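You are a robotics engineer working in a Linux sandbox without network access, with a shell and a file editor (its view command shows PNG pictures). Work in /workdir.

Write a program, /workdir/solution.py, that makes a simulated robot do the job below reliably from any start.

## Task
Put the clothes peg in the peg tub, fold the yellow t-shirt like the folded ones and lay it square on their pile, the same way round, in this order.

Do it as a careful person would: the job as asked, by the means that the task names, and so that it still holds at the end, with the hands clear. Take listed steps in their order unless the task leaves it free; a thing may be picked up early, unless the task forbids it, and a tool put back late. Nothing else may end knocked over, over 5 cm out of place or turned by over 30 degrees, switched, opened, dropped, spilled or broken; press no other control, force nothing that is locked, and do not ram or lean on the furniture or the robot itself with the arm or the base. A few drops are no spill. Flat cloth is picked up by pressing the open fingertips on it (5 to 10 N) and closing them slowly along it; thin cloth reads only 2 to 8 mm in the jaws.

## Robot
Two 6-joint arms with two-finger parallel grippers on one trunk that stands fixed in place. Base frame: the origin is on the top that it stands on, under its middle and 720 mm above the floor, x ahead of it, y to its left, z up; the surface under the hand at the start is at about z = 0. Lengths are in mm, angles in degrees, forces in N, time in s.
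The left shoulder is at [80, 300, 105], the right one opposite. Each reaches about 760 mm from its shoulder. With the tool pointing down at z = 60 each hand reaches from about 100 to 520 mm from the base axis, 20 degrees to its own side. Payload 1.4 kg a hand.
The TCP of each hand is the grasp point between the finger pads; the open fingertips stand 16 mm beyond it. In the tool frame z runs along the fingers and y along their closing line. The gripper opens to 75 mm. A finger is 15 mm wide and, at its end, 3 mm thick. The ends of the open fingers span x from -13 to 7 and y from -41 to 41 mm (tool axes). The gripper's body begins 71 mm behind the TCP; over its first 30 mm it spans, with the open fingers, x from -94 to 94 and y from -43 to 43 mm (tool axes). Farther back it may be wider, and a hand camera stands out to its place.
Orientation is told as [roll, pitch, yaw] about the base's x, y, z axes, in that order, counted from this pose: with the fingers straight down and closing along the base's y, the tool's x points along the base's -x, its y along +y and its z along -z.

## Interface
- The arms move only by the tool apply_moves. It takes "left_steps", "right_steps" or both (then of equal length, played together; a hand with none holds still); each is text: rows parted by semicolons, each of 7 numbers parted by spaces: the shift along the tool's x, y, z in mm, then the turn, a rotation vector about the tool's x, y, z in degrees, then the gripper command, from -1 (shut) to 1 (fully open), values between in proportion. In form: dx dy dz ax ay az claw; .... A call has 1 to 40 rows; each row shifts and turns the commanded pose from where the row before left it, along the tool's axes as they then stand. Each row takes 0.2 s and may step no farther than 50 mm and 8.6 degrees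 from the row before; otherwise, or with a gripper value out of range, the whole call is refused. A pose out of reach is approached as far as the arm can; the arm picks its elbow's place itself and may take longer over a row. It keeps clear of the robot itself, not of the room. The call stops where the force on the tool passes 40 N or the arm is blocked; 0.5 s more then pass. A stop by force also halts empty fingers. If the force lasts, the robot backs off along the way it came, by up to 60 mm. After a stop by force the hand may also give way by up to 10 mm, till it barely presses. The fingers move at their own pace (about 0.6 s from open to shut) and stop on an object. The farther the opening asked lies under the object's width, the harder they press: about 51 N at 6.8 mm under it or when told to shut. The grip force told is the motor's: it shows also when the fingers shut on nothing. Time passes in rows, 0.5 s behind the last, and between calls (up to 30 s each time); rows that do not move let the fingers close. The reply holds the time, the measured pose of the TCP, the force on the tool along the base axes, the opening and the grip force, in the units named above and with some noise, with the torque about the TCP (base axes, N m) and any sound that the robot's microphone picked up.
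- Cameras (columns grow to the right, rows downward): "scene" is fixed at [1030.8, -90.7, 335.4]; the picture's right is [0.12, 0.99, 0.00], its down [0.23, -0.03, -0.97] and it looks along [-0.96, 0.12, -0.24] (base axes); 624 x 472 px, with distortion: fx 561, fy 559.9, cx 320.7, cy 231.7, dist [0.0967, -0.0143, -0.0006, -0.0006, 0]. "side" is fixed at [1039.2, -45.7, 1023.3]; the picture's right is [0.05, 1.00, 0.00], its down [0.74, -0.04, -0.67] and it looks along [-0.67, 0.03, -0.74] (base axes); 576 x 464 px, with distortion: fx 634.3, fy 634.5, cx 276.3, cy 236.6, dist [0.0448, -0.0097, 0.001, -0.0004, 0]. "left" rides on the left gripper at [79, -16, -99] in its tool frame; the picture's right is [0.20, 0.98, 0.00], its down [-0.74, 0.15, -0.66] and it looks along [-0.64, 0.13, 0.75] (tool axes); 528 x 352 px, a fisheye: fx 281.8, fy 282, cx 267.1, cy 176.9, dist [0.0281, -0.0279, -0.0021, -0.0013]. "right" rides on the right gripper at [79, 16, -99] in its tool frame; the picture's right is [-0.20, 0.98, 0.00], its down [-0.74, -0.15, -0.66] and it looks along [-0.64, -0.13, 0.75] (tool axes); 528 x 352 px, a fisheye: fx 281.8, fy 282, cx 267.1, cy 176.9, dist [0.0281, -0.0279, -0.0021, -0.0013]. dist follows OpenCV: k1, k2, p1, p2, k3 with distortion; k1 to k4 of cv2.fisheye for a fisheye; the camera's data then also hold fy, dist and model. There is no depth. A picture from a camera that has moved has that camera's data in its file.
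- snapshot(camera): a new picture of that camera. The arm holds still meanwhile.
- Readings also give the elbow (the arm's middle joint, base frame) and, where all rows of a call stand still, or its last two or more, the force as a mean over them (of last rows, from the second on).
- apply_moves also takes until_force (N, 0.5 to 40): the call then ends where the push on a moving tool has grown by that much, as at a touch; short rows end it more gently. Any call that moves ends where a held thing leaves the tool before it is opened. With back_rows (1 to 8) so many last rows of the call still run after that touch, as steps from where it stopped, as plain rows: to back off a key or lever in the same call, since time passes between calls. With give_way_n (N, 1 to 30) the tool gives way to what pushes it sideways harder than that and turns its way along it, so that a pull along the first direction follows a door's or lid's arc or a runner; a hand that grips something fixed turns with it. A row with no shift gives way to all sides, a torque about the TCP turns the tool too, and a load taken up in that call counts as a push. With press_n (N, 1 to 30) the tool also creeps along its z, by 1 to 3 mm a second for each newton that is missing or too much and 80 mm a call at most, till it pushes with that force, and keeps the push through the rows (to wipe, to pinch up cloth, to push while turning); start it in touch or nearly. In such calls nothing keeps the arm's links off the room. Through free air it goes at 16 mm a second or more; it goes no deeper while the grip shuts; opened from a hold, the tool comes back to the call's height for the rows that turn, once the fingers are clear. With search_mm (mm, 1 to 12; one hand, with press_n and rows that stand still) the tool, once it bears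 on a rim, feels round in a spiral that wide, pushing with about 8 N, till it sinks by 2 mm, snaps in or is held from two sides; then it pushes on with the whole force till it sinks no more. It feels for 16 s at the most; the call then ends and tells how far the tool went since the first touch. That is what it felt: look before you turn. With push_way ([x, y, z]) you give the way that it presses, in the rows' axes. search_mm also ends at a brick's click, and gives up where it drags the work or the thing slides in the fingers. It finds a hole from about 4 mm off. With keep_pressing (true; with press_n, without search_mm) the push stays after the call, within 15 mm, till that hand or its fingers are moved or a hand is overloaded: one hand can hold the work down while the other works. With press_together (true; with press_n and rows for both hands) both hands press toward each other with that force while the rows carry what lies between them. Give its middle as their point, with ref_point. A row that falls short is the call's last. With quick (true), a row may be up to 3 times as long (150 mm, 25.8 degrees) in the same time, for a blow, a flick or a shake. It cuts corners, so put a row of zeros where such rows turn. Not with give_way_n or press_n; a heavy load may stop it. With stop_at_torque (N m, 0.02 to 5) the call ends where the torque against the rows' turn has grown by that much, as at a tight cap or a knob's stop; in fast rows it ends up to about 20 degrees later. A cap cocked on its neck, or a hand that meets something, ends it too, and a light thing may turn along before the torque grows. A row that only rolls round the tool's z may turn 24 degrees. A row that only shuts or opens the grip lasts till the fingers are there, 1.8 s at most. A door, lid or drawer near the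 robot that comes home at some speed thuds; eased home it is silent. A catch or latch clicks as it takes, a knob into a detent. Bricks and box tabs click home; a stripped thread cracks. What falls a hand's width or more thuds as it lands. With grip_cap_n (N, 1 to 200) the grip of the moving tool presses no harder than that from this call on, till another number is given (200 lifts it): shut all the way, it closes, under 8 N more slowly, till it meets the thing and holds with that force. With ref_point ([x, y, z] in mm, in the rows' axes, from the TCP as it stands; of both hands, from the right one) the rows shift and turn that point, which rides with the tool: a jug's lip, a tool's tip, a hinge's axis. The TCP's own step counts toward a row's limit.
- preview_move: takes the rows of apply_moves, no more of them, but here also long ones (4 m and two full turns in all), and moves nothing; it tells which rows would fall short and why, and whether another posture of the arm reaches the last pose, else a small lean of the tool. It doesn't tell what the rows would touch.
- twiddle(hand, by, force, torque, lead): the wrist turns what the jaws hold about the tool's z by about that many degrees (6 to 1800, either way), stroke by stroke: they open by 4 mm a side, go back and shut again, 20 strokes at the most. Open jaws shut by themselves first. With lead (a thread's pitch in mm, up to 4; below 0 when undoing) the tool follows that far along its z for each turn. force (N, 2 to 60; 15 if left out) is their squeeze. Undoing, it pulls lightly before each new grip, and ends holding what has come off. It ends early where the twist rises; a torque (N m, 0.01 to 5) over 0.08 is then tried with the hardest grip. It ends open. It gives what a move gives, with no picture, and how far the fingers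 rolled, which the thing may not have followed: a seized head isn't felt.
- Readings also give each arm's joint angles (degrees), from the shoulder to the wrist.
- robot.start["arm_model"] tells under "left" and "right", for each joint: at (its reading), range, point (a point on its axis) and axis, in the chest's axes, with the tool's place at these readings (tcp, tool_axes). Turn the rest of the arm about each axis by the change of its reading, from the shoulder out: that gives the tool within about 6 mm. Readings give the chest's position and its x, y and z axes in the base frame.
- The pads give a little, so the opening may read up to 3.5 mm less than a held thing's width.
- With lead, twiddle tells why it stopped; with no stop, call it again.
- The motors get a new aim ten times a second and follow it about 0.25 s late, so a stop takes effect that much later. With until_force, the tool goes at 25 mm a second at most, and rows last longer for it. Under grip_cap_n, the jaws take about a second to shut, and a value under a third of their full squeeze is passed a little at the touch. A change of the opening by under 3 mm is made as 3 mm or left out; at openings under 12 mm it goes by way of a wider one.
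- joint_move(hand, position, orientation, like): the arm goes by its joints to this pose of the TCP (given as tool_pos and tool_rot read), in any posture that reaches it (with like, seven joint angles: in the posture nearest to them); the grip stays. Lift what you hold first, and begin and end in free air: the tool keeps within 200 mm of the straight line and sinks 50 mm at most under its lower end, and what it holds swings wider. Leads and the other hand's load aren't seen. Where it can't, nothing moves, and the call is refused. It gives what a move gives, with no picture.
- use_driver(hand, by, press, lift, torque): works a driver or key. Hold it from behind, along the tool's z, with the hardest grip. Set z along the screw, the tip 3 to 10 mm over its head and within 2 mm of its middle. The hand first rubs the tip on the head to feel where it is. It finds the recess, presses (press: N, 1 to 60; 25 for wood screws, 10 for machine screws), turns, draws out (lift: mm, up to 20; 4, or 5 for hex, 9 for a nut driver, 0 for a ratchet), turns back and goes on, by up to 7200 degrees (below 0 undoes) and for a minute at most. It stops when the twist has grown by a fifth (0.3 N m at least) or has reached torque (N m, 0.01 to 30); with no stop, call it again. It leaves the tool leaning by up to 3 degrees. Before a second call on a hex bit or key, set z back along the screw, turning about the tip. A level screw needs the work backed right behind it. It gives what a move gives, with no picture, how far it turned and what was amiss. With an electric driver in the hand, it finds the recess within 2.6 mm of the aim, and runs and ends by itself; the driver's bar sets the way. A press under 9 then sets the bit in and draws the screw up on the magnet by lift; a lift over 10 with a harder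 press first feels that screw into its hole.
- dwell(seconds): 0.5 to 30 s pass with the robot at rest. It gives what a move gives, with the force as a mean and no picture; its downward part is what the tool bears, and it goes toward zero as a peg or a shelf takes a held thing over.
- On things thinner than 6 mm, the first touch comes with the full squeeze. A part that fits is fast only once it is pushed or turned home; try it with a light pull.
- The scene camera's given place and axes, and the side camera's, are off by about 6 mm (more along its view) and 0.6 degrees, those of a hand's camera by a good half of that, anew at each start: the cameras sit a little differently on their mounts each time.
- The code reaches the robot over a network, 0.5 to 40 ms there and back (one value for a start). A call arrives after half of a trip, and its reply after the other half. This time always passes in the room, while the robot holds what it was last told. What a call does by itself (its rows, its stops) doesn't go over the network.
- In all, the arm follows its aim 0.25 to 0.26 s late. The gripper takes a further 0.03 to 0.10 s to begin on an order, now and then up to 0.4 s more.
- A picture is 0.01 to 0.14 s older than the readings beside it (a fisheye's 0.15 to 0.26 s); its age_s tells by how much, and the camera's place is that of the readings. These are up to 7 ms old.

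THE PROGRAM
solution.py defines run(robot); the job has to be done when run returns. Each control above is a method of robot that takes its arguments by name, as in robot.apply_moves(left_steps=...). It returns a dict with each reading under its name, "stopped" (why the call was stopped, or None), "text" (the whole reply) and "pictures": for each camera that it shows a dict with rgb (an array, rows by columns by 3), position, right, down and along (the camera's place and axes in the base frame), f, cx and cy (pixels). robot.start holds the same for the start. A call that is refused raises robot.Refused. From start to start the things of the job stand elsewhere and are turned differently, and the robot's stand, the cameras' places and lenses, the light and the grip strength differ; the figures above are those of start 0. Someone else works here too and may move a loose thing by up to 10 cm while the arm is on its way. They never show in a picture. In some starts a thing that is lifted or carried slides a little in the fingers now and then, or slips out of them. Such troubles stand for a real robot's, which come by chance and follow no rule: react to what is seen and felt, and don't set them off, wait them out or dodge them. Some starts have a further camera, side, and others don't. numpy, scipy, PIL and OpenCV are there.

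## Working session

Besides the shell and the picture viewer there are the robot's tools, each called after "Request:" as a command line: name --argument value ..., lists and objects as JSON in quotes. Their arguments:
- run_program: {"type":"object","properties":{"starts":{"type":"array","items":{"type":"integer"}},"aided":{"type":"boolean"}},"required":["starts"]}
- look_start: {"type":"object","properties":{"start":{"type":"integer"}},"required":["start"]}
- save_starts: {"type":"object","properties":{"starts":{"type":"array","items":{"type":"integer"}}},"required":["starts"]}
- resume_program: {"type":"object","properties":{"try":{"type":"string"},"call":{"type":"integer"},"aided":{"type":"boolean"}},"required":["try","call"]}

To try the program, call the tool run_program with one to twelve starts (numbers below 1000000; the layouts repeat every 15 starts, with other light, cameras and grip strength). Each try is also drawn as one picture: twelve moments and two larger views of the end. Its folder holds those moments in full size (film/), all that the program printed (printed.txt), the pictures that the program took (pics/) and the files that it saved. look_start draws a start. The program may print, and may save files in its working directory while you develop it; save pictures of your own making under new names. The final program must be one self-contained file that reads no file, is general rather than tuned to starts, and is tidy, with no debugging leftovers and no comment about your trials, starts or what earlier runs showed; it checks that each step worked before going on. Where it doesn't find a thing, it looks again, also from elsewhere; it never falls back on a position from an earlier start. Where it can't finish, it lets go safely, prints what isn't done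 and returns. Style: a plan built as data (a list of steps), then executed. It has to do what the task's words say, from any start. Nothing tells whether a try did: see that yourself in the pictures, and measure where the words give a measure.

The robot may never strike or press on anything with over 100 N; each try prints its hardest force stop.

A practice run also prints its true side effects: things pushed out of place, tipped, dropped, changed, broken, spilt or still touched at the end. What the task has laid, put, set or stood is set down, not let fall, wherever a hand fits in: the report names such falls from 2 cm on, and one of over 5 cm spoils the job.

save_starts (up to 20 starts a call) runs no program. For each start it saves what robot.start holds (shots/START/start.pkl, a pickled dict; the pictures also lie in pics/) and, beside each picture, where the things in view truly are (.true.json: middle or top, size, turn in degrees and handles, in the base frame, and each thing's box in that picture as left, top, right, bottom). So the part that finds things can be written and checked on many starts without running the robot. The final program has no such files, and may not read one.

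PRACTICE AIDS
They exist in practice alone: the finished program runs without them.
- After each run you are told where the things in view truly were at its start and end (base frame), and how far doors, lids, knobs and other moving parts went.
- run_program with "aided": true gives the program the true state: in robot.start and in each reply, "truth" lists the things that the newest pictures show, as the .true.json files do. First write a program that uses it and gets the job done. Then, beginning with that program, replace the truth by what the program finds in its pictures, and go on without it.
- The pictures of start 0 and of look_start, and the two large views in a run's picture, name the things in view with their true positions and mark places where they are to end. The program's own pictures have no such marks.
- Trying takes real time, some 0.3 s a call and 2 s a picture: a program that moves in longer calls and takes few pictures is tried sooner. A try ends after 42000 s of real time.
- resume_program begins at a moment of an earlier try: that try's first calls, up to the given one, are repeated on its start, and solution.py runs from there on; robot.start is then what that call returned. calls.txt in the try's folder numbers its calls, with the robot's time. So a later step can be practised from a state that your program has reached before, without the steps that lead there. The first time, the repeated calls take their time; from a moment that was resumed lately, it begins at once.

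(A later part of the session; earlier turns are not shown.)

```bash
cd /workdir; cat dev/src/c_calib.py dev/src/d_vision.py; cat dev/dbg.py dev/harness.py dev/pick.py dev/sum.sh dev/off.py
```

```text
# ---------------------------------------------------------------- self-calibration

def features(picture):
    grey = cv2.createCLAHE(3, (6, 6)).apply(cv2.cvtColor(picture.rgb, cv2.COLOR_RGB2GRAY))
    free = cv2.erode(np.uint8(picture.free), np.ones((21, 21)))
    points, looks = cv2.SIFT_create(1800, contrastThreshold=0.015, enable_precise_upscale=True).detectAndCompute(grey, free)
    pixels = np.array([point.pt for point in points])
    return pixels, np.sqrt(looks / looks.sum(1, keepdims=True)), picture.rays(pixels)


def matches(first, second, baseline):
    """Index pairs of the features that two pictures share."""
    likeness = first[1] @ second[1].T
    planes = np.cross(baseline, first[2])
    planes /= np.linalg.norm(planes, axis=1, keepdims=True)
    likeness[np.abs(np.float32(planes) @ np.float32(second[2]).T) > 0.18] = 0
    i, j, back = np.arange(len(likeness)), likeness.argmax(1), likeness.argmax(0)
    best = likeness[i, j]
    likeness[i, j] = 0
    good = (back[j] == i) & (best > 0.85) & (1 - best < 0.64 * (1 - likeness.max(1)))
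    i, j = i[good], j[good]
    if len(i) < 12:
        return []
    ahead = Rotation.align_vectors([[0, 0, 1]], [first[2][i].mean(0) + second[2][j].mean(0)])[0]
    a, b = ahead.apply(first[2][i]), ahead.apply(second[2][j])
    good = (a[:, 2] > 0.3) & (b[:, 2] > 0.3)
    if good.sum() < 12:
        return []
    a, b = a[good, :2] / a[good, 2:], b[good, :2] / b[good, 2:]
    fits = cv2.findEssentialMat(a, b, np.eye(3), cv2.RANSAC, 0.999, 0.005, 300)[1]
    if fits is None or fits.sum() < 12 or fits.mean() < 0.4:
        return []
    return list(zip(i[good][fits[:, 0] > 0], j[good][fits[:, 0] > 0]))


def sightings(pictures):
    """For each sighting of a spot seen more than once: its picture, spot, ray and whether it looks like the table."""
    found = [features(picture) for picture in pictures]
    parent = {}

    def root(key):
        while parent.setdefault(key, key) != key:
            key = parent[key]
        return key

    for a in range(len(pictures)):
        for b in range(a):
            for i, j in matches(found[a], found[b], pictures[b].position - pictures[a].position):
                parent[root((a, i))] = root((b, j))
    spots = {}
    for key in list(parent):
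        spots.setdefault(root(key), []).append(key)
    spots = [spot for spot in spots.values() if len({view for view, _ in spot}) == len(spot)]
    if len(spots) < 100:
        raise Trouble("the hand cameras see too little to check the arms")
    tops = [table_coloured(picture.rgb) for picture in pictures]
    rows = [(view, index, found[view][2][i], tops[view][tuple(np.int32(found[view][0][i][::-1]))])
            for index, spot in enumerate(spots) for view, i in spot]
    return [np.array(column) for column in zip(*rows)]


def calibrate(arms, pictures):
    """Bundle adjustment: finds the arms' errors from the pictures and puts the pictures' poses right."""
    view, spot, rays, blue = sightings(pictures)
    views, spots, size = len(pictures), spot.max() + 1, len(Arm.SPREAD)
    basis = np.zeros((views, 6, 2, size))
    for index, picture in enumerate(pictures):
        basis[index, :, HANDS.index(picture.hand)] = arms[picture.hand].error_basis(picture.joints, picture.position, True)
    basis = basis.reshape(6 * views, -1)
    gain = basis * np.tile(Arm.SPREAD, 2) ** 2
    prior = np.linalg.inv(gain @ basis.T + np.diag(np.tile([0.6] * 3 + [0.002] * 3, views) ** 2))
    origins = np.array([picture.position for picture in pictures])
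    errors = np.zeros((views, 6))
    blue = np.bincount(spot, blue) > 0.7 * np.bincount(spot)
    on_table = np.zeros(spots, bool)

    def summed(index, count, values):
        total = np.zeros((count, *values.shape[1:]))
        np.add.at(total, index, values)
        return total

    for step in range(40):
        seen = Rotation.from_rotvec(errors[view, 3:]).apply(rays)
        eyes = (origins + errors[:, :3])[view]
        if step in (0, 6, 12):
            across = np.eye(3) - seen[:, :, None] * seen[:, None]
            pull = np.einsum("nij,nj->ni", across, eyes) + 0.002 * (eyes + 900 * seen)
            points = np.linalg.solve(summed(spot, spots, across + 0.002 * np.eye(3)), summed(spot, spots, pull)[..., None])[..., 0]
        if step in (15, 20, 25, 30):
            on_table = blue & (np.abs(points[:, 2]) < (30 if step == 15 else 8)) & (np.abs(points[:, 1]) < 350)
        depth = np.linalg.norm(points[spot] - eyes, axis=1)
        toward = (points[spot] - eyes) / depth[:, None]
        miss = toward - seen
        off = np.linalg.norm(miss, axis=1)
        weight = (off < 0.012 if step > 20 else 1) / (1 + (off / max(0.003, 0.06 * 0.8 ** step)) ** 2) / 0.002 ** 2
        by_point = (np.eye(3) - toward[:, :, None] * toward[:, None]) / depth[:, None, None]
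        slopes = np.concatenate([-by_point, cross_matrix(seen), by_point], 2)
        normal = np.einsum("n,nki,nkj->nij", weight, slopes, slopes)
        push = -np.einsum("n,nki,nk->ni", weight, slopes, miss)
        point_normal, point_push = summed(spot, spots, normal[:, 6:, 6:]), summed(spot, spots, push[:, 6:])
        point_normal += np.eye(3) / (0.3 * np.bincount(spot, depth) / np.bincount(spot))[:, None, None] ** 2
        level = on_table / (1 + (points[:, 2] / 4) ** 2)
        point_normal[:, 2, 2] += level
        point_push[:, 2] -= level * points[:, 2]
        coupling = np.zeros((views, 6, spots, 3))
        coupling[view, :, spot] = normal[:, :6, 6:]
        coupling = coupling.reshape(6 * views, spots, 3)
        loose = np.linalg.inv(point_normal)
        passed = (coupling.transpose(1, 0, 2) @ loose).transpose(1, 0, 2).reshape(6 * views, -1)
        system = prior - passed @ coupling.reshape(6 * views, -1).T
        for index, block in enumerate(summed(view, views, normal[:, :6, :6])):
            system[6 * index:6 * index + 6, 6 * index:6 * index + 6] += block
        change = np.linalg.solve(system, summed(view, views, push[:, :6]).ravel() - prior @ errors.ravel()
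                                 - passed @ point_push.ravel())
        points += np.einsum("nij,nj->ni", loose, point_push - np.einsum("inj,i->nj", coupling, change))
        errors += change.reshape(views, 6)
    if np.mean(off < 0.006) < 0.5:
        raise Trouble("the hand cameras' pictures don't fit together")
    for hand, found in zip(HANDS, (gain.T @ prior @ errors.ravel()).reshape(2, size)):
        arms[hand].errors = arms[hand].errors + found
    for picture, error in zip(pictures, errors):
        picture.correct(error)


# ---------------------------------------------------------------- seeing the table

CELL = 2.0
CORNER = np.array([-80.0, -760.0])
GRID = np.stack(np.meshgrid(np.arange(370), np.arange(830), indexing="ij"), -1) * CELL + CORNER
PEG_HEIGHT, TUB_HEIGHT = 17.0, 50.0


def to_cells(xy):
    return (np.asarray(xy) - CORNER) / CELL


def sample(grid_values, xy):
    cells = np.moveaxis(to_cells(xy), -1, 0)
    return ndimage.map_coordinates(np.float32(grid_values), cells.reshape(2, -1), order=1, mode="nearest").reshape(cells.shape[1:])


def channels(rgb):
    return np.moveaxis(cv2.GaussianBlur(np.float32(rgb), (0, 0), 0.7), -1, 0)


def yellowness(rgb):
    red, green, blue = channels(rgb)
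    return (np.minimum(red, green) - blue) / (np.maximum(red, green) + blue + 20)


def redness(rgb):
    red, green, blue = channels(rgb)
    return (red - green - np.maximum(green - blue, 0)) / (red + green + 20)


def greenness(rgb):
    red, green, blue = channels(rgb)
    return (green - np.maximum(red, blue)) / (green + np.maximum(red, blue) + 20)


def blueness(rgb):
    red, _, blue = channels(rgb)
    return (blue - red) / (blue + red + 20)


def table_coloured(rgb):
    return (blueness(rgb) > 0.14) & (greenness(rgb) < 0.02)


YELLOW, RED, GREEN = (yellowness, 0.13), (redness, 0.04), (greenness, 0.07)


def from_above(picture, values, z=0.0, steepest=0.5, grid=GRID):
    """A picture's values laid on a level, and where that level is in view."""
    points = np.dstack([grid, np.broadcast_to(z, grid.shape[:2])])
    pixels = np.float32(picture.project(points))
    seen = cv2.remap(np.float32(picture.free), pixels, None, cv2.INTER_LINEAR) > 0.99
    seen &= picture.position[2] - z > steepest * np.linalg.norm(points - picture.position, axis=-1)
    return cv2.remap(np.float32(values), pixels, None, cv2.INTER_LINEAR), seen


def filled(corners):
    cells = np.int32(np.round(8 * to_cells(corners)[:, ::-1]))
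    return cv2.fillPoly(np.zeros(GRID.shape[:2], np.uint8), [cells], 1, shift=3) > 0


def hidden_by(box, eye):
    """The part of the table that a box covers, as seen from a place."""
    foot = box.corners(8)
    corners = np.r_[foot, eye[:2] + (foot - eye[:2]) * eye[2] / max(eye[2] - box.top, 20)]
    return filled(cv2.convexHull(np.float32(corners))[:, 0])


def coloured(pictures, colour, z, beside=None):
    """Where a colour lies on a level: some picture shows it and none the bare table. Also where the table is bare."""
    measure, limit = colour
    shown, bare = np.zeros((2, *GRID.shape[:2]), bool)
    for picture in pictures:
        values, seen = from_above(picture, np.dstack([measure(picture.rgb), table_coloured(picture.rgb)]), z)
        if beside:
            seen &= ~hidden_by(beside, picture.position)
        shown |= seen & (values[..., 0] > limit)
        bare |= seen & (values[..., 0] <= limit) & (ndimage.maximum_filter(values[..., 1], 7) > 0.5)
    return shown & ~bare, bare


def disc(radius):
    width = 2 * int(radius / CELL) + 1
    return cv2.getStructuringElement(cv2.MORPH_ELLIPSE, (width, width))


def patches(mask, least):
    """The mask's connected parts of at least this area, holes filled, largest first."""
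    labels, count = ndimage.label(ndimage.binary_fill_holes(mask))
    areas = np.bincount(labels.ravel(), minlength=count + 1)[1:] * CELL ** 2
    return [labels == index + 1 for index in np.argsort(-areas) if areas[index] >= least]


def find_table(pictures):
    """The rectangle that holds the most blue and the least of anything else."""
    votes = np.zeros(GRID.shape[:2])
    for picture in pictures:
        values, seen = from_above(picture, np.dstack([blueness(picture.rgb), yellowness(picture.rgb)]))
        seen &= values[..., 1] < YELLOW[1]
        near = seen & (np.abs(GRID - [280, 0]).max(-1) < 300) & (values[..., 0] > 0.14)
        if near.sum() > 1000:
            votes += seen * np.sign(values[..., 0] - 0.62 * np.median(values[near, 0]))
    points, votes = GRID[GRID[..., 0] > 150], np.sign(votes)[GRID[..., 0] > 150]

    def reach(values, weights):
        order = np.argsort(values)
        order = order[values[order] > 0]
        total = np.cumsum(weights[order])
        return values[order][total.argmax()]

    def fit(heading):
        x, y = (points @ unit(heading), points @ unit(heading + 90))
        front = reach(x, votes * (np.abs(y) < 350))
        left, right = (reach(sign * y, votes * (x < front)) for sign in (1, -1))
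        box = Box(np.zeros(2), heading, np.array([front + 100, left + right]))
        box.middle = box.point((front - 100) / 2, (left - right) / 2)
        return votes[box.outside(points) < 0].sum(), box

    return max((fit(heading) for heading in np.r_[-6:6.1:0.5]), key=lambda found: found[0])[1]


def find_peg(pictures, table, z=PEG_HEIGHT / 2):
    mask = coloured(pictures, RED, z)[0]
    for patch in patches(cv2.morphologyEx(np.uint8(mask), cv2.MORPH_CLOSE, disc(7)), 400):
        points = GRID[patch]
        along = np.linalg.eigh(np.cov(points.T))[1][:, 1]
        peg = Box(np.zeros(2), bearing(along), np.zeros(2), PEG_HEIGHT)
        local = peg.local(points)
        peg.middle, peg.size = peg.point((local[:, 0].min() + local[:, 0].max()) / 2, local[:, 1].mean()), np.ptp(local, axis=0)
        if 50 < peg.size[0] < 120 and peg.size[1] < 50 and table.outside(peg.middle) < -10:
            return peg
    return None


def find_tub(pictures, table):
    mask = coloured(pictures, GREEN, TUB_HEIGHT)[0] & (table.outside(GRID) < 20)
    for patch in patches(cv2.morphologyEx(np.uint8(mask), cv2.MORPH_OPEN, disc(3)), 2500):
        tub = Box.round(GRID[patch], TUB_HEIGHT)
        if tub.size.min() > 80 and np.ptp(tub.size) < 20:
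            return tub
    return None


def find_piles(pictures, table, top):
    """Rectangles round the large yellow patches, headed away from the robot, with how well they are filled."""
    mask = ndimage.binary_fill_holes(coloured(pictures, YELLOW, top)[0] & (table.outside(GRID) < 10))
    found = []
    for patch in patches(cv2.morphologyEx(np.uint8(mask), cv2.MORPH_OPEN, disc(32)), 10000):
        near = mask & (Box.round(GRID[patch]).outside(GRID) < 15)
        points = GRID[cv2.morphologyEx(np.uint8(near), cv2.MORPH_OPEN, disc(10)) > 0]
        box = Box.round(points, top).facing(0)
        hull = cv2.contourArea(cv2.convexHull(np.float32(points)))
        found.append((hull / box.size.prod(), box, len(points) * CELL ** 2 / box.size.prod()))
    return [item[1:] for item in sorted(found, key=lambda item: -item[0])]


def lies_in(picture, table, box, colour, z):
    """Whether a picture shows a colour in a box, and next to none of it round about."""
    off = box.outside(GRID[coloured([picture], colour, z)[0] & (table.outside(GRID) < -25)])
    return (off < 10).sum() * CELL ** 2 > 300 and (off < 10).sum() > 0.93 * (off < 60).sum()


def level_of(pictures, box):
    """The height at which two pictures agree best about the print in the middle of a box."""
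    grid = box.point(*np.meshgrid(np.r_[-60:100:2.0], np.r_[-70:70:2.0]))
    tints = [blueness(picture.rgb) for picture in pictures]

    def likeness(z):
        (a, seen_a), (b, seen_b) = (from_above(picture, tint, z, grid=grid) for picture, tint in zip(pictures, tints))
        both = seen_a & seen_b
        return np.corrcoef(a[both], b[both])[0, 1] if both.mean() > 0.3 else -1

    return max(np.r_[10:150:1.0], key=likeness)


import time, pickle, sys
LOG=open('log.txt','w'); T0=time.time(); THINGS={}; NCALL=[0]; REC=[]; CL=[]
def say(*a): print(*a,file=LOG,flush=True)
def I(v): return str(np.round(np.array(v,float)).astype(int).tolist()).replace(' ','')
def note(r):
    for t in r.get('truth') or []:
        n=t['name']
        if n.startswith('folded'): n+=str(int(t['centre'][2]//21))
        THINGS[n]=t
class Spy:
    def __init__(s,robot,start=None): s.r=robot; s.start=start or robot.start; s.Refused=robot.Refused; note(robot.start)
    def __getattr__(s,n):
        def f(**k):
            r=getattr(s.r,n)(**k); NCALL[0]+=1; note(r); return r
        return f
_move=Hands.move
def move(self,ways,*a,**k):
    t=self.reading['clock']; ok=_move(self,ways,*a,**k); L=self.reading; s=THINGS.get('yellow t-shirt'); f=sys._getframe(1)
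    while f.f_code.co_name in('go','go_both'): f=f.f_back
    def one(h):
        p,R=self.pose(h); y=R[:,1]; w=[w for w in ways[h] if w.tip is not None]
        return f"|{h[0]} {I(self.tip(h))}"+(f"e{I(self.tip(h)-w[-1].tip)}" if w else '')+f" h{self.heading(h):.0f} t{np.degrees(np.arccos(-R[2,2])):.0f} lv{np.degrees(np.arcsin(y[2])):.0f} F{I(L[h+'_ft_force'])} op{L[h+'_opening']}"
    say(f"[{NCALL[0]} {time.time()-T0:.0f}s {L['clock']:.0f}+{L['clock']-t:.1f}] {f.f_code.co_name}",*[x[:170] for x in L['text'].split('\n') if not x.startswith(('stops so far','left_','right_','left joints','right joints','chest','clock'))],*[one(h) for h in ways],*(['T',I(np.array(s['own_corners']+[s['neck']]))] if s and f.f_code.co_name in('overlook','view','stretch') else []))
    if f.f_code.co_name.startswith(SNAP) and ok: snap(self)
    return ok
SNAP=()
Hands.move=move
_pic=Hands.picture
def picture(self,hand):
    p=_pic(self,hand); p.call=NCALL[0]; p.truth=dict(THINGS); REC.append(p); return p
Hands.picture=picture
def dump(job):
    pickle.dump(dict(pics=[p.__dict__ for p in REC],errors={h:job.hands.arms[h].errors for h in HANDS},boxes={k:v.__dict__ for k,v in job.__dict__.items() if isinstance(v,Box)}),open('rec.pkl','wb'))
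def snap(hands):
    try: hands.robot.snapshot(camera='side')
    except Exception as e: hands.robot.snapshot(camera='scene')

# ---- dev harness: steps with saved states
RESUME=None
def pack(v): return ('Box',v.__dict__) if isinstance(v,Box) else v
def unpack(v): return Box(**v[1]) if isinstance(v,tuple) and len(v)==2 and isinstance(v[0],str) and v[0]=='Box' else v
def save_state(job,name):
    h=job.hands
    st=dict(start={k:v for k,v in h.robot.start.items() if k in('arm_model','chest position')},errors={k:a.errors for k,a in h.arms.items()},
            command=h.command,settled=h.settled,lag=h.lag,aperture=h.aperture,mounts=h.mounts,ncall=NCALL[0],things=dict(THINGS),
            attrs={k:pack(v) for k,v in job.__dict__.items() if k not in('hands','pics','pictures')})
    pickle.dump(st,open(f'state_{NCALL[0]:03d}_{name}.pkl','wb'))
def make_job(robot,cls):
    if RESUME is None: return cls(Spy(robot))
    import base64,zlib
    st=pickle.loads(zlib.decompress(base64.b64decode(RESUME))); THINGS.update(st['things']); NCALL[0]=st['ncall']
    spy=Spy(robot,{**st['start'],**robot.start,'pictures':{h:dict(rgb=0,position=[0]*3,right=[0]*3,down=[0]*3,along=[0]*3,f=1,cx=1,cy=1) for h in HANDS}})
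    if 'left_tool_pos' not in spy.start: spy.start.update({k:v for k,v in robot.dwell(seconds=0.5).items() if k!='pictures'}); NCALL[0]+=1; note(spy.start)
    job=cls(spy); h=job.hands
    for k in HANDS: h.arms[k].errors=st['errors'][k]
    h.command,h.settled,h.lag,h.aperture,h.mounts=st['command'],st['settled'],st['lag'],st['aperture'],st['mounts']; job.__dict__.update({k:unpack(v) for k,v in st['attrs'].items()})
    return job
def play(robot,steps):
    job=make_job(robot,Robot)
    try:
        for f in steps:
            say('==',f.__name__); f(job); save_state(job,f.__name__)
    except Exception:
        import traceback; say('FAILED',traceback.format_exc()[-700:])
    finally: dump(job)
# pick.py run start:index ... : orthos of the index-th overlook ; env X window, R res, C columns
exec(open('/workdir/dev/off.py').read())
run=sys.argv[1]; ims=[]; res=float(os.environ.get('R',1.4)); C=int(os.environ.get('C',3))
X=[int(v) for v in os.environ.get('X','30,600,-300,340').split(',')]
for a in sys.argv[2:]:
    s,*ks=a.split(':'); d=f'{run}_start{s}'; P=load(d)
    G=[g for g in groups_of(P)[int(os.environ.get('SKIP',8)):] if len(g)==2 and {p.hand for p in g}=={'left','right'}]
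    for k in ks:
        if not -len(G)<=int(k)<len(G): continue
        im=ortho(G[int(k)],*X,res=res,z=float(os.environ.get('Z',3))); cv2.putText(im,f'{s}:{k}',(5,18),0,.6,(255,255,255),2); ims.append(im)
while len(ims)%C: ims.append(ims[0]*0)
cv2.imwrite('/workdir/view/a.png',np.vstack([np.hstack(ims[i:i+C]) for i in range(0,len(ims),C)]))
# sum.sh run starts... : short story of each try
r=$1; shift
for s in "$@"; do echo "-- $s"; python3 - /workdir/runs/${r}_start$s/log.txt <<'P'
import sys,re
out=[];last=None
for l in open(sys.argv[1]):
    l=l.rstrip()
    m=re.match(r'\[(\d+) (\d+)s (\d+)\+\S+ (\w+)',l)
    if m:
        n=m[4]; t=m[2],m[3]
        if n=='take_up' or (n in('fold_inward','fold_in_half','carry_over') and last=='nip'): out.append(n[:6]+':'+'/'.join(re.findall(r'op([\d.]+)',l)))
        elif n in('draw_on','lay_shoulders_first','fetch_corner') and n!=last: out.append(n[:9])
        if 'reach' in l or 'stopped' in l: out.append('!'+l.split('] ',1)[1][:110])
        last=n
    elif l.startswith('fit'): out.append('\n  '+re.sub(r'\s+',' ',l).replace("'",''))
    elif l.startswith('=='): out.append(l[3:] if not re.search('look_round|pile$|peg|make_room',l) else '')
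    elif l.strip(): out.append(l[:120] if not l.startswith(' ') else '')
print(' '.join(o for o in out if o),t)
P
done
import glob,pickle,sys,os
exec(''.join(open(f).read() for f in sorted(glob.glob('/workdir/dev/src/*.py'))))
def load(run):
    d=pickle.load(open(f'/workdir/runs/{run}/rec.pkl','rb')); pics=[]
    for s in d['pics']:
        p=Picture.__new__(Picture); p.__dict__=s; pics.append(p)
    return pics
def ortho(pics,x0=40,x1=640,y0=-340,y1=340,z=3,res=1.0,marks=True,each=False):
    X,Y=np.meshgrid(np.arange(x0,x1,res),np.arange(y0,y1,res),indexing='ij'); P=np.dstack([X,Y,np.full(X.shape,z)])
    out=np.zeros((*X.shape,3),np.uint8); best=np.full(X.shape,1e9)
    for p in pics:
        px=np.float32(p.project(P)); s=cv2.remap(np.float32(p.free),px,None,cv2.INTER_LINEAR)>.99
        d=np.linalg.norm(P-p.position,axis=-1); d=d*d/(p.position[2]-z); s&=d<best; best[s]=d[s]
        out[s]=cv2.remap(p.rgb,px,None,cv2.INTER_CUBIC)[s]
    im=out[...,::-1].copy(); c=lambda q:(int((q[1]-y0)/res),int((q[0]-x0)/res))
    for x in range(0,701,100):
        for y in range(-700,801,100): cv2.circle(im,c((x,y)),2,(255,255,255) if x!=300 and y else (0,0,0),-1)
    t=getattr(pics[-1],'truth',{}).get('yellow t-shirt')
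    if t and marks:
        for i,q in enumerate(t['own_corners']+[t['neck']]): cv2.circle(im,c(q),3,(0,0,255),-1); cv2.putText(im,str(i),c(q),0,.5,(0,0,255))
    return im
def groups_of(p):
    G=[]
    for q in p:
        if G and q.call==G[-1][-1].call+1: G[-1].append(q)
        else: G.append([q])
    return G
def boxes(run): return {k:Box(**v) for k,v in pickle.load(open(f'/workdir/runs/{run}/rec.pkl','rb'))['boxes'].items()}
I=lambda v:np.round(v).astype(int).tolist()
def draw(im,pts,x0,y0,res,col,closed=True): cv2.polylines(im,[np.int32(np.c_[(pts[:,1]-y0)/res,(pts[:,0]-x0)/res])],closed,col,1)
def arms_of(run):
    st=pickle.load(open(sorted(glob.glob(f'/workdir/runs/{run}/state_*'))[0],'rb')); A={h:Arm(st['start']['arm_model'][h],np.array(st['start']['chest position'])) for h in HANDS}
    for h in HANDS: A[h].errors=st['errors'][h]
    return A
```

```bash
cd /workdir; ls runs/041_start81 runs/041_start81/pics | head -120; tail -60 runs/041_start81/log.txt
```

```text
runs/041_start81:
calls.txt
film
film.png
log.txt
pics
printed.txt
rec.pkl
solution.py
state_025_look_round.pkl
state_030_find_the_pile.pkl
state_051_put_peg_in_tub.pkl
state_062_make_room.pkl
state_168_spread_shirt.pkl
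state_204_fold_sides.pkl
state_215_fold_in_half.pkl
state_218_look.pkl

runs/041_start81/pics:
000_left.json
000_left.png
000_right.json
000_right.png
000_scene.json
000_scene.png
000_side.json
000_side.png
003_left.json
003_left.png
004_right.json
004_right.png
007_left.json
007_left.png
008_right.json
008_right.png
010_left.json
010_left.png
011_right.json
011_right.png
013_left.json
013_left.png
014_right.json
014_right.png
017_left.json
017_left.png
018_right.json
018_right.png
020_left.json
020_left.png
021_right.json
021_right.png
023_left.json
023_left.png
024_right.json
024_right.png
027_left.json
027_left.png
028_right.json
028_right.png
031_left.json
031_left.png
033_left.json
033_left.png
038_right.json
038_right.png
041_right.json
041_right.png
043_right.json
043_right.png
050_right.json
050_right.png
052_right.json
052_right.png
058_right.json
058_right.png
059_right.json
059_right.png
062_right.json
062_right.png
071_right.json
071_right.png
072_right.json
072_right.png
075_left.json
075_left.png
076_right.json
076_right.png
087_right.json
087_right.png
104_side.json
104_side.png
107_left.json
107_left.png
108_right.json
108_right.png
117_side.json
117_side.png
124_left.json
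124_left.png
125_right.json
125_right.png
151_side.json
151_side.png
155_left.json
155_left.png
156_right.json
156_right.png
164_side.json
164_side.png
166_side.json
166_side.png
169_side.json
169_side.png
172_left.json
172_left.png
173_right.json
173_right.png
191_side.json
191_side.png
194_left.json
[145 1900s 183+1.1] let_go |r [465,-94,163]e[2,0,0] h2 t23 lv10 F[10,5,4] op40.3
[146 1901s 184+1.8] overlook |l [337,190,323] h94 t62 lv-37 F[0,0,1] op75.0 |r [329,-197,334] h-96 t61 lv40 F[0,0,0] op75.0 T [[440,-98,2],[462,-85,53],[293,-205,1],[369,278,12],[261,71,2]]
fit [248,78] -12 0.42 face 1 [0.7 0.9 0.  0.1 0.2 0.7] hem None
[149 1906s 188+3.2] nip |l [323,242,76]e[-4,3,-1] h-130 t3 lv3 F[0,0,1] op39.9 |r [265,-100,79]e[1,1,2] h105 t4 lv-4 F[4,5,3] op39.9
[150 1906s 188+0.7] nip |l [322,243,39]e[-6,3,0] h-130 t3 lv3 F[0,1,2] op39.9 |r [265,-101,41]e[1,0,2] h106 t4 lv-4 F[2,2,2] op39.9
[151 1907s 189+0.8] nip |l [326,241,16]e[-1,1,-1] h-130 t4 lv4 F[2,-1,2] op39.9 |r [264,-102,16]e[0,-1,0] h106 t4 lv-4 F[1,-1,2] op39.9
[152 1935s 191+2.3] nip |l [334,232,-4]e[-7,4,-3] h-130 t3 lv3 F[-2,0,6] op1.3 |r [280,-98,0]e[-1,-2,2] h106 t5 lv-5 F[-2,0,7] op2.7
[153 1955s 193+1.3] nip |l [330,236,32]e[-6,4,-4] h-130 t2 lv2 F[0,0,-3] op39.7
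[154 1965s 194+0.8] nip |l [337,232,21]e[0,1,4] h-130 t5 lv5 F[-2,0,2] op39.7
[155 1994s 195+1.7] nip |l [347,222,-5]e[-3,2,0] h-129 t4 lv4 F[-6,2,9] op2.9
[156 2011s 196+1.3] take_up |l [344,225,114]e[-3,2,-6] h-131 t11 lv10 F[4,-3,2] op2.5 |r [282,-99,118]e[2,-1,-2] h106 t12 lv-11 F[-1,-1,-3] op2.7
[157 2038s 199+2.1] stretch |l [556,157,458]e[1,-3,-12] h-69 t76 lv72 F[-7,4,-9] op2.5 |r [553,-159,468]e[-2,1,-2] h64 t77 lv-73 F[2,2,4] op2.7 T [[654,138,58],[605,-172,66],[545,-218,401],[559,213,414],[523,-16,382]]
[158 2050s 200+1.0] stretch |l [559,169,457]e[4,-4,-13] h-72 t75 lv73 F[9,-4,10] op2.5 |r [557,-170,463]e[2,2,-7] h68 t77 lv-73 F[0,1,-1] op2.7 T [[585,147,47],[547,-165,55],[548,-234,395],[563,225,413],[520,-12,392]]
[159 2056s 200+0.7] stretch |l [559,176,455]e[4,-4,-15] h-73 t75 lv73 F[3,-2,4] op2.5 |r [556,-178,465]e[1,2,-5] h69 t77 lv-74 F[-5,-2,-8] op2.7 T [[621,132,51],[616,-170,58],[547,-242,397],[558,230,412],[522,-12,405]]
[160 2063s 201+0.8] stretch |l [560,182,456]e[5,-5,-14] h-75 t75 lv74 F[-1,-1,-3] op2.5 |r [557,-184,462]e[2,3,-8] h72 t77 lv-75 F[7,3,6] op2.7 T [[613,136,54],[605,-162,55],[550,-247,393],[560,236,413],[529,-11,412]]
[161 2070s 202+0.7] stretch |l [560,188,457]e[5,-7,-13] h-77 t75 lv74 F[8,-4,10] op2.5 |r [558,-189,463]e[3,6,-7] h73 t77 lv-75 F[8,5,9] op2.7 T [[622,128,58],[606,-160,57],[550,-250,392],[560,240,412],[526,-11,424]]
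[162 2077s 203+0.8] stretch |l [560,192,456]e[5,-11,-14] h-80 t75 lv74 F[4,-3,5] op2.5 |r [557,-194,463]e[2,8,-7] h76 t77 lv-75 F[3,3,2] op2.7 T [[624,124,61],[617,-158,60],[551,-255,392],[561,244,411],[527,-12,429]]
[163 2120s 207+4.3] draw_on |l [144,188,17]e[-3,-2,3] h-128 t1 lv-0 F[2,-2,0] op2.7 |r [152,-186,16]e[4,4,2] h128 t2 lv-2 F[1,1,0] op2.7
[165 2138s 208+1.5] let_go |l [136,196,108]e[-3,3,0] h-128 t2 lv-2 F[-3,2,-5] op35.7 |r [146,-193,105]e[0,-2,-1] h128 t1 lv-1 F[0,0,-2] op35.7
[166 2140s 211+2.5] overlook |l [334,194,326] h94 t62 lv-37 F[4,3,4] op74.8 |r [325,-197,332] h-96 t61 lv39 F[0,2,-1] op74.8 T [[544,166,7],[558,-147,10],[191,-265,1],[174,249,8],[82,-11,2]]
fit [83,-25] 4 0.63 face 1 [1.  0.9 0.9 0.8 0.9 0.7] hem ('[553,12]', -177, 316)
== fold_sides
[169 2144s 212+1.5] overlook |l [335,193,326] h94 t62 lv-37 F[1,1,0] op74.8 |r [325,-197,332] h-96 t61 lv39 F[0,1,0] op74.8 T [[544,166,7],[558,-147,10],[191,-265,1],[174,249,8],[82,-11,2]]
[172 2147s 214+1.8] nip |l [507,172,72]e[-2,3,-6] h3 t12 lv-4 F[-2,0,0] op39.7
[173 2148s 215+0.8] nip |l [505,173,36]e[-4,4,-5] h3 t12 lv-4 F[12,-2,1] op39.7
[174 2148s 216+0.7] nip |l [510,170,21]e[1,1,2] h3 t13 lv-4 F[10,-2,0] op39.7
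[175 2166s 217+1.7] nip |l [506,156,1]e[-5,4,1] h3 t12 lv-4 F[-2,2,6] op2.7
[176 2193s 220+2.1] fold_inward |l [507,66,18]e[-5,4,-3] h12 t27 lv13 F[5,-3,1] op2.5
[177 2216s 221+1.9] fold_inward |l [516,7,72]e[1,-1,-7] h13 t33 lv2 F[-8,7,-3] op13.4
[178 2218s 223+1.6] overlook |l [333,189,326] h94 t62 lv-38 F[0,0,0] op75.0 |r [326,-197,333] h-96 t61 lv39 F[-1,1,-2] op74.8 T [[543,52,5],[558,-147,8],[191,-265,2],[204,240,9],[83,-10,2]]
[181 2221s 225+2.0] nip |l [221,225,79]e[-2,1,2] h-20 t7 lv-4 F[4,-1,3] op39.9
[182 2222s 226+0.7] nip |l [220,226,41]e[-2,2,1] h-21 t7 lv-4 F[-1,0,2] op39.9
[183 2223s 226+0.8] nip |l [222,225,18]e[-1,0,1] h-21 t7 lv-4 F[0,0,2] op39.9
[184 2234s 228+1.7] nip |l [214,211,-5]e[-2,4,-4] h-21 t7 lv-4 F[-4,2,1] op2.5
[185 2270s 231+3.0] fold_inward |l [229,-28,21]e[-2,4,-3] h27 t16 lv15 F[-4,6,0] op2.3
[186 2293s 233+1.9] fold_inward |l [256,-81,78]e[-1,-1,-4] h27 t5 lv0 F[1,-3,0] op14.5
[187 2294s 235+1.5] overlook |l [336,190,327] h94 t62 lv-37 F[0,2,1] op75.0 |r [326,-197,333] h-96 t61 lv39 F[0,0,-1] op74.8 T [[543,52,6],[558,-147,8],[191,-265,2],[224,-44,17],[82,-10,2]]
[190 2297s 236+1.8] nip |r [535,-159,87]e[4,-1,8] h5 t22 lv4 F[8,3,3] op39.7
[191 2298s 237+0.8] nip |r [532,-159,39]e[1,-1,-3] h5 t20 lv4 F[-7,-2,-2] op39.7
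[192 2302s 238+0.7] nip |r [530,-160,19]e[-1,-1,0] h5 t20 lv4 F[4,2,1] op39.7
[193 2327s 240+1.7] nip |r [531,-147,6]e[1,-6,5] h5 t21 lv3 F[-8,-5,5] op2.7
[194 2355s 242+2.0] fold_inward |r [526,-53,27]e[1,1,5] h-7 t35 lv-13 F[-4,-2,1] op2.7
[195 2375s 243+1.7] fold_inward |r [523,1,73]e[2,0,-7] h-8 t40 lv-6 F[-4,-5,-2] op13.7
[196 2386s 245+1.8] overlook |l [337,190,327] h94 t62 lv-37 F[1,0,0] op75.0 |r [325,-197,328] h-97 t61 lv39 F[-2,3,-6] op75.0 T [[550,59,4],[545,-9,14],[236,-260,7],[231,-47,17],[89,-18,2]]
[199 2389s 247+1.9] nip |r [252,-249,79]e[1,2,2] h28 t4 lv4 F[1,0,3] op39.9
[200 2390s 248+0.8] nip |r [251,-250,40]e[1,1,0] h28 t4 lv4 F[2,0,3] op39.9
[201 2390s 248+0.7] nip |r [249,-250,17]e[-1,1,1] h29 t4 lv4 F[0,0,3] op39.9
[202 2406s 250+1.8] nip |r [244,-240,-2]e[2,-5,0] h29 t3 lv3 F[6,-2,9] op2.9
[203 2438s 253+2.9] fold_inward |r [231,0,25]e[3,-1,2] h-21 t14 lv-14 F[-5,-6,-1] op2.7
[204 2457s 255+1.9] fold_inward |r [248,56,78]e[0,4,-3] h-22 t2 lv-1 F[6,9,2] op13.7
== fold_in_half
[205 2459s 257+1.5] overlook |l [337,191,326] h94 t62 lv-38 F[1,1,2] op75.0 |r [328,-197,331] h-97 t61 lv39 F[0,1,0] op75.0 T [[550,59,4],[544,-10,15],[236,7,21],[230,-47,13],[89,-19,2]]
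[208 2462s 258+1.8] nip |l [512,112,69]e[-1,2,-12] h1 t17 lv-10 F[6,-2,2] op47.0 |r [526,-77,88]e[1,1,6] h8 t26 lv10 F[10,4,3] op47.0
[209 2462s 259+0.8] nip |l [510,111,36]e[-3,2,-8] h1 t17 lv-10 F[12,-5,2] op47.0 |r [525,-78,42]e[-1,1,-3] h8 t25 lv10 F[8,3,2] op47.0
[210 2463s 260+0.7] nip |l [512,111,23]e[-1,1,1] h1 t18 lv-10 F[-1,0,1] op47.0 |r [525,-78,24]e[0,0,2] h8 t25 lv10 F[10,3,0] op47.0
[211 2479s 262+1.8] nip |l [514,96,3]e[-1,7,3] h2 t18 lv-10 F[-3,3,5] op4.6 |r [526,-66,7]e[2,-9,6] h7 t25 lv9 F[-5,-2,7] op4.2
[212 2534s 266+4.8] fold_in_half |l [130,68,25]e[-2,3,1] h-142 t36 lv30 F[-1,0,4] op2.7 |r [145,-108,25]e[1,-1,1] h150 t36 lv-31 F[-2,1,0] op3.8
[214 2553s 269+2.4] fold_in_half |l [166,128,148]e[-3,1,-2] h-107 t17 lv14 F[-2,2,-4] op19.7 |r [188,-165,147]e[0,-1,-3] h114 t18 lv-15 F[0,-2,-3] op19.7
== look
[216 2555s 272+2.6] overlook |l [337,191,325] h94 t62 lv-38 F[0,0,0] op75.0 |r [325,-198,332] h-96 t61 lv39 F[-1,1,-2] op75.0 T [[98,32,6],[121,-98,13],[241,8,14],[236,-48,13],[93,-19,2]]
```

```bash
cd /workdir; R=1.5 python3 dev/pick.py 041 81:-7:-5:-4:-3:-2:-1
```

```text
(no output)
```

View /workdir/view/a.png

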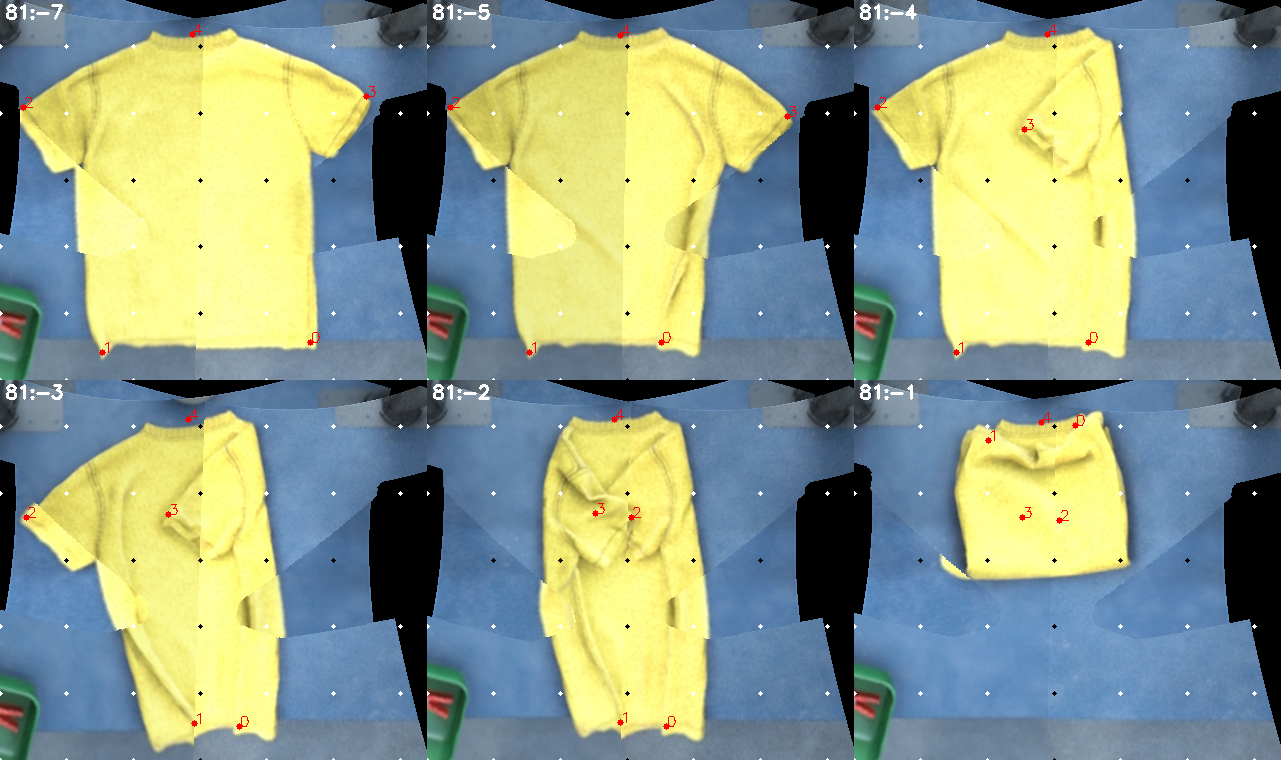

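```bash
cd /workdir; bash dev/sum.sh 041 75 77 82 87 89 76 85 81 | cut -c1-330; grep -n "def page" -A42 dev/old/e13.py | head -90
```

```text
-- 75
spread_shirt 
  fit [401,225] 167 0.28 face 1 [0.9 0.3 0. 0. 0. 0. ] hem None take_u:2.4 take_u:2.5 draw_on 
  fit [398,-135] 146 0.24 face 1 [0.4 0.7 0. 0.1 0.2 0.9] hem ([437,-17], 175, 335) take_u:5.2/3.1 lay_shoul 
  fit [276,174] -32 0.28 face -1 [0.4 0.9 0. 0.2 0. 0.5] hem None take_u:3.1 take_u:2.2 draw_on 
  fit [483,149] -143 0.25 face -1 [0.4 0.4 0.2 0.2 1. 0.4] hem ([547,29], -178, 362) take_u:2.1/2.4 lay_shoul 
  fit [223,87] -20 0.31 face -1 [1. 0.7 0. 0.1 0.2 0.6] hem None take_u:2.5 fetch_cor take_u:3.0 take_u:4.3 take_u:3.1 draw_on 
  fit [192,46] -16 0.19 face -1 [0.1 1. 0. 0.1 0.1 0.6] hem ([407,11], 178, 338) take_u:1.9/2.9 lay_shoul 
  fit [264,76] -14 0.4 face -1 [0.9 0.8 0. 0.3 0.2 0.6] hem ([309,140], -28, 298) FAILED Traceback (most recent call last): SystemError: enough ('2847', '290')
-- 77
spread_shirt 
  fit [394,234] 165 0.28 face 1 [0.9 0.3 0. 0. 0. 0. ] hem None take_u:2.5 take_u:2.7 draw_on 
  fit [196,-8] -12 0.25 face 1 [0.2 0.8 0. 0. 0.2 0.3] hem ([455,-17], 169, 340) take_u:2.9/2.5 lay_shoul !lay_shoulders_first the left upper arm leant on something, up to 12 N stopped in row 14 (left hand): the arm w RECOVER a move was cut short (stopped in row 14 (left hand): the arm was blocked; the commanded pose is now the 
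  fit [150,-97] 2 0.3 face 1 [0.7 0.7 0. 0. 0.4 0.2] hem None RECOVER the right hand caught no cloth 
  fit [347,4] 177 0.33 face 1 [0.4 0.9 0. 0. 0.3 0.4] hem None take_u:2.3 fetch_cor take_u:2.5 take_u:2.5 draw_on 
  fit [317,-198] 135 0.31 face 1 [0.4 0.9 0. 0. 0. 0.6] hem None take_u:1.7 take_u:2.7 lay_shoul 
  fit [303,-168] 41 0.22 face -1 [0.8 0.4 0. 0. 0. 0.1] hem ([337,-150], 43, 318) take_u:2.7 take_u:2.3 lay_shoul !lay_shoulders_first left hand out of reach, approached as far as the arm can: row 11 (row 11: the arm can't ta RECOVER a move was cut short (stopped in row 12 (left hand): the arm was blocked; the commanded pose is 
  fit [322,-5] -173 0.24 face 1 [0.8 0.6 0. 0. 0.3 0. ] hem ([191,-126], 7, 294) FAILED Traceback (most recent call last): SystemError: enough ('2862', '290')
-- 82
spread_shirt 
  fit [304,-68] 150 0.27 face 1 [0.9 0.2 0. 0. 0. 0. ] hem None take_u:2.4 fetch_cor take_u:3.6 take_u:3.3 draw_on 
  fit [420,-93] 168 0.25 face 1 [0.7 0.5 0. 0. 0.3 0. ] hem ([383,-129], 165, 346) take_u:3.6/2.4 lay_shoul 
  fit [241,-33] -14 0.36 face 1 [0.2 0.9 0. 0.2 0.2 0.4] hem None take_u:2.7 take_u:2.4 draw_on 
  fit [153,-71] 0 0.38 face 1 [0.3 1. 0. 0. 0.3 0.3] hem ([403,-144], 161, 338) take_u:2.4/3.9 lay_shoul !lay_shoulders_first right hand out of reach, approached as far as the arm can: row 3 (row 3: joint 4 at its en RECOVER a move was cut short (out of reach) !recover right hand out of reach, approached as far as the arm can: r
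  fit [89,-202] 45 0.25 face 1 [0. 0.7 0. 0. 0. 0.8] hem None take_u:4.2 fetch_cor take_u:2.7 take_u:2.4 lay_shoul 
  fit [242,-248] 54 0.33 face 1 [0.1 0.9 0.2 0.1 0. 0.7] hem None take_u:2.4 take_u:3.6 lay_shoul !lay_shoulders_first right hand out of reach, approached as far as the arm can: row 1 (row 1: the arm can't tak RECOVER a move was cut short (out of reach) 
  fit [321,-13] -169 0.29 face 1 [0.2 0.7 0. 0. 0.7 0. ] hem None FAILED Traceback (most recent call last): SystemError: enough ('3062', '317')
-- 87
spread_shirt 
  fit [361,181] 175 0.28 face 1 [0.9 0.3 0. 0. 0. 0. ] hem None take_u:2.4 take_u:2.9 draw_on 
  fit [135,69] -1 0.37 face 1 [0.5 0.5 0.2 0.2 0.4 0.6] hem ([505,38], 175, 341) take_u:2.6/3.0 lay_shoul 
  fit [219,58] -12 0.45 face 1 [0.7 0.3 0. 0.2 0.9 0.6] hem None take_u:2.9 take_u:1.9 draw_on 
  fit [146,30] 3 0.44 face 1 [0.4 0.8 0.6 0.5 0.5 0.3] hem ([497,50], -178, 340) take_u:2.4/2.6 lay_shoul !lay_shoulders_first the left upper arm leant on something, up to 18 N stopped in row 3 (left hand): the arm wa RECOVER a move was cut short (stopped in row 3 (left hand): the arm was blocked; the commanded pose is now the m
  fit [159,-133] 4 0.31 face 1 [0.6 0.6 0. 0. 0.6 0. ] hem None take_u:1.8/2.1 draw_on 
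  fit [124,217] -65 0.32 face 1 [0.8 0. 0.3 0.1 0.8 0. ] hem None take_u:2.2/1.9 lay_shoul !lay_shoulders_first right hand out of reach, approached as far as the arm can: row 22 (row 22: joint 4 at its  
  fit [517,-24] -148 0.26 face 1 [0.6 0.8 0. 0. 0.1 0. ] hem ([385,-135], 51, 310) FAILED Traceback (most recent call last): SystemError: enough ('2453', '248')
-- 89
spread_shirt 
  fit [299,-124] 149 0.28 face 1 [0.9 0.2 0. 0. 0. 0. ] hem None take_u:2.4 fetch_cor take_u:3.6 take_u:2.7 draw_on 
  fit [315,-363] 89 0.3 face 1 [0.6 0.6 0.1 0.6 0. 0.1] hem ([485,-172], 178, 348) take_u:3.2/2.5 lay_shoul 
  fit [211,-134] -11 0.38 face 1 [0.5 1. 0. 0.4 0.5 0.5] hem None take_u:2.8/2.0 draw_on 
  fit [146,-76] -2 0.46 face 1 [1. 0.9 0.4 0.5 0.3 0.9] hem ([499,-80], -180, 348) take_u:3.6/1.8 lay_shoul 
  fit [315,-276] 25 0.37 face 1 [0.8 0.7 0.1 0. 0.6 0. ] hem None take_u:3.1/3.6 draw_on 
  fit [140,25] -19 0.35 face 1 [0.5 0.2 0.5 0.7 0. 0.6] hem ([499,-97], -179, 378) take_u:2.7/2.2 lay_shoul 
  fit [259,-204] 10 0.39 face 1 [0.7 0.7 0.1 0.1 0.7 0. ] hem None FAILED Traceback (most recent call last): SystemError: enough ('2432', '233')
-- 76
spread_shirt 
  fit [378,184] 161 0.27 face 1 [0.9 0.3 0. 0. 0. 0. ] hem None take_u:2.2 take_u:2.9 draw_on 
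  fit [203,18] 14 0.27 face 1 [0.9 0.1 0. 0. 0.3 0.3] hem ([417,-6], 176, 345) take_u:4.0/2.2 lay_shoul 
  fit [250,81] -24 0.41 face 1 [0.7 0.9 0. 0.2 0. 0.6] hem None take_u:2.5/2.5 draw_on 
  fit [91,-25] 2 0.59 face 1 [0.9 0.9 0.6 0.5 0.8 0.9] hem ([491,-15], 180, 346) fold_sides fold_i:2.5 fold_i:1.8 fold_i:2.9 fold_i:1.8 fold_in_half fold_i:4.0/2.2 look ('2047', '224')
-- 85
spread_shirt 
  fit [323,211] 171 0.26 face 1 [0.9 0.1 0. 0. 0. 0. ] hem None take_u:2.3 take_u:2.7 draw_on 
  fit [397,-23] 174 0.28 face -1 [0.6 0.8 0. 0. 0.5 0.1] hem ([371,-17], 176, 351) take_u:2.3/3.0 lay_shoul 
  fit [217,38] -12 0.4 face 1 [0.8 0.6 0. 0.2 0.7 0.8] hem None take_u:2.7/2.7 draw_on 
  fit [84,11] -1 0.6 face 1 [1. 1. 0.5 0.5 0.9 0.8] hem ([444,0], 179, 336) fold_sides fold_i:2.7 fold_i:2.3 fold_i:2.7 fold_i:1.9 fold_in_half fold_i:2.7/2.3 look ('2046', '215')
-- 81
spread_shirt 
  fit [388,177] 141 0.27 face 1 [0.9 0.3 0. 0. 0. 0. ] hem None take_u:2.5 take_u:3.8 draw_on 
  fit [184,131] -60 0.2 face -1 [0.4 0. 0.1 0.1 0.9 0. ] hem ([457,8], 176, 329) take_u:4.2/2.3 lay_shoul !lay_shoulders_first left hand out of reach, approached as far as the arm can: row 13 (row 13: joint 5 at its e !lay_shoulders_first left hand out of reach, approached as far as the arm can: row 2 (row 2: the arm can't take 
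  fit [169,70] -10 0.31 face 1 [0.7 0.5 0. 0. 0.1 0.5] hem None take_u:2.5/1.9 draw_on 
  fit [135,-127] 12 0.26 face 1 [0.7 0.4 0.2 0.1 0.6 0. ] hem ([425,-78], 169, 342) take_u:2.5/2.5 lay_shoul 
  fit [248,78] -12 0.42 face 1 [0.7 0.9 0. 0.1 0.2 0.7] hem None take_u:2.5/2.7 draw_on 
  fit [83,-25] 4 0.63 face 1 [1. 0.9 0.9 0.8 0.9 0.7] hem ([553,12], -177, 316) fold_sides fold_i:2.5 fold_i:2.3 fold_i:2.7 fold_i:2.7 fold_in_half fold_i:2.7/3.8 look ('2555', '272')
102:def page(job):
103-    hands=job.hands; h='left'
104-    hands.move({'right':[Way(joints=PARK)]},**FAST)
105-    T=nip(job,{h:((262,-143),0,1)},opening=45,depth=32,ln=0)[h]
106-    c=np.array([208,552.]); yaw=111; b=unit(yaw)
107-    hands.move({h:[TW((262,-90,100),0,T,-15),TW((275,20,185),0,20,-25),TW((295,150,185),0,25,-20),TW((305,280,130),5,10,-10)]},speed=300,quick=True); snap(hands,'side','scene')
108-    P=lambda s,z,d=0:TW((*(c+b*s-8*unit(21)),62+z),yaw-90,0,d)
109-    hands.move({h:[P(-170,70),P(-90,60),P(-30,28)]},speed=180); snap(hands,'side')
110-    hands.move({h:[P(20,20),P(92,18,-15)]},speed=150); snap(hands,'side')
111-    hands.move({h:[Way(opening=30),P(125,40,-10),P(130,110,0)]},speed=150)
112-    hands.move({h:[Way(joints=[-55,-5,75,88,90,0],opening=75)]},rest=2,**FAST); job.pics=[hands.picture(h)]
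113-    hands.move({h:[Way(joints=LOOK)]},**FAST); snap(hands,'side')
```

```bash
cd /workdir; X=30,600,-340,380 R=2.1 C=4 python3 dev/pick.py 041 75:2:4:6 82:2 87:2 76:2 85:2 81:4 89:2:3 76:3 85:3
```

```text
(no output)
```

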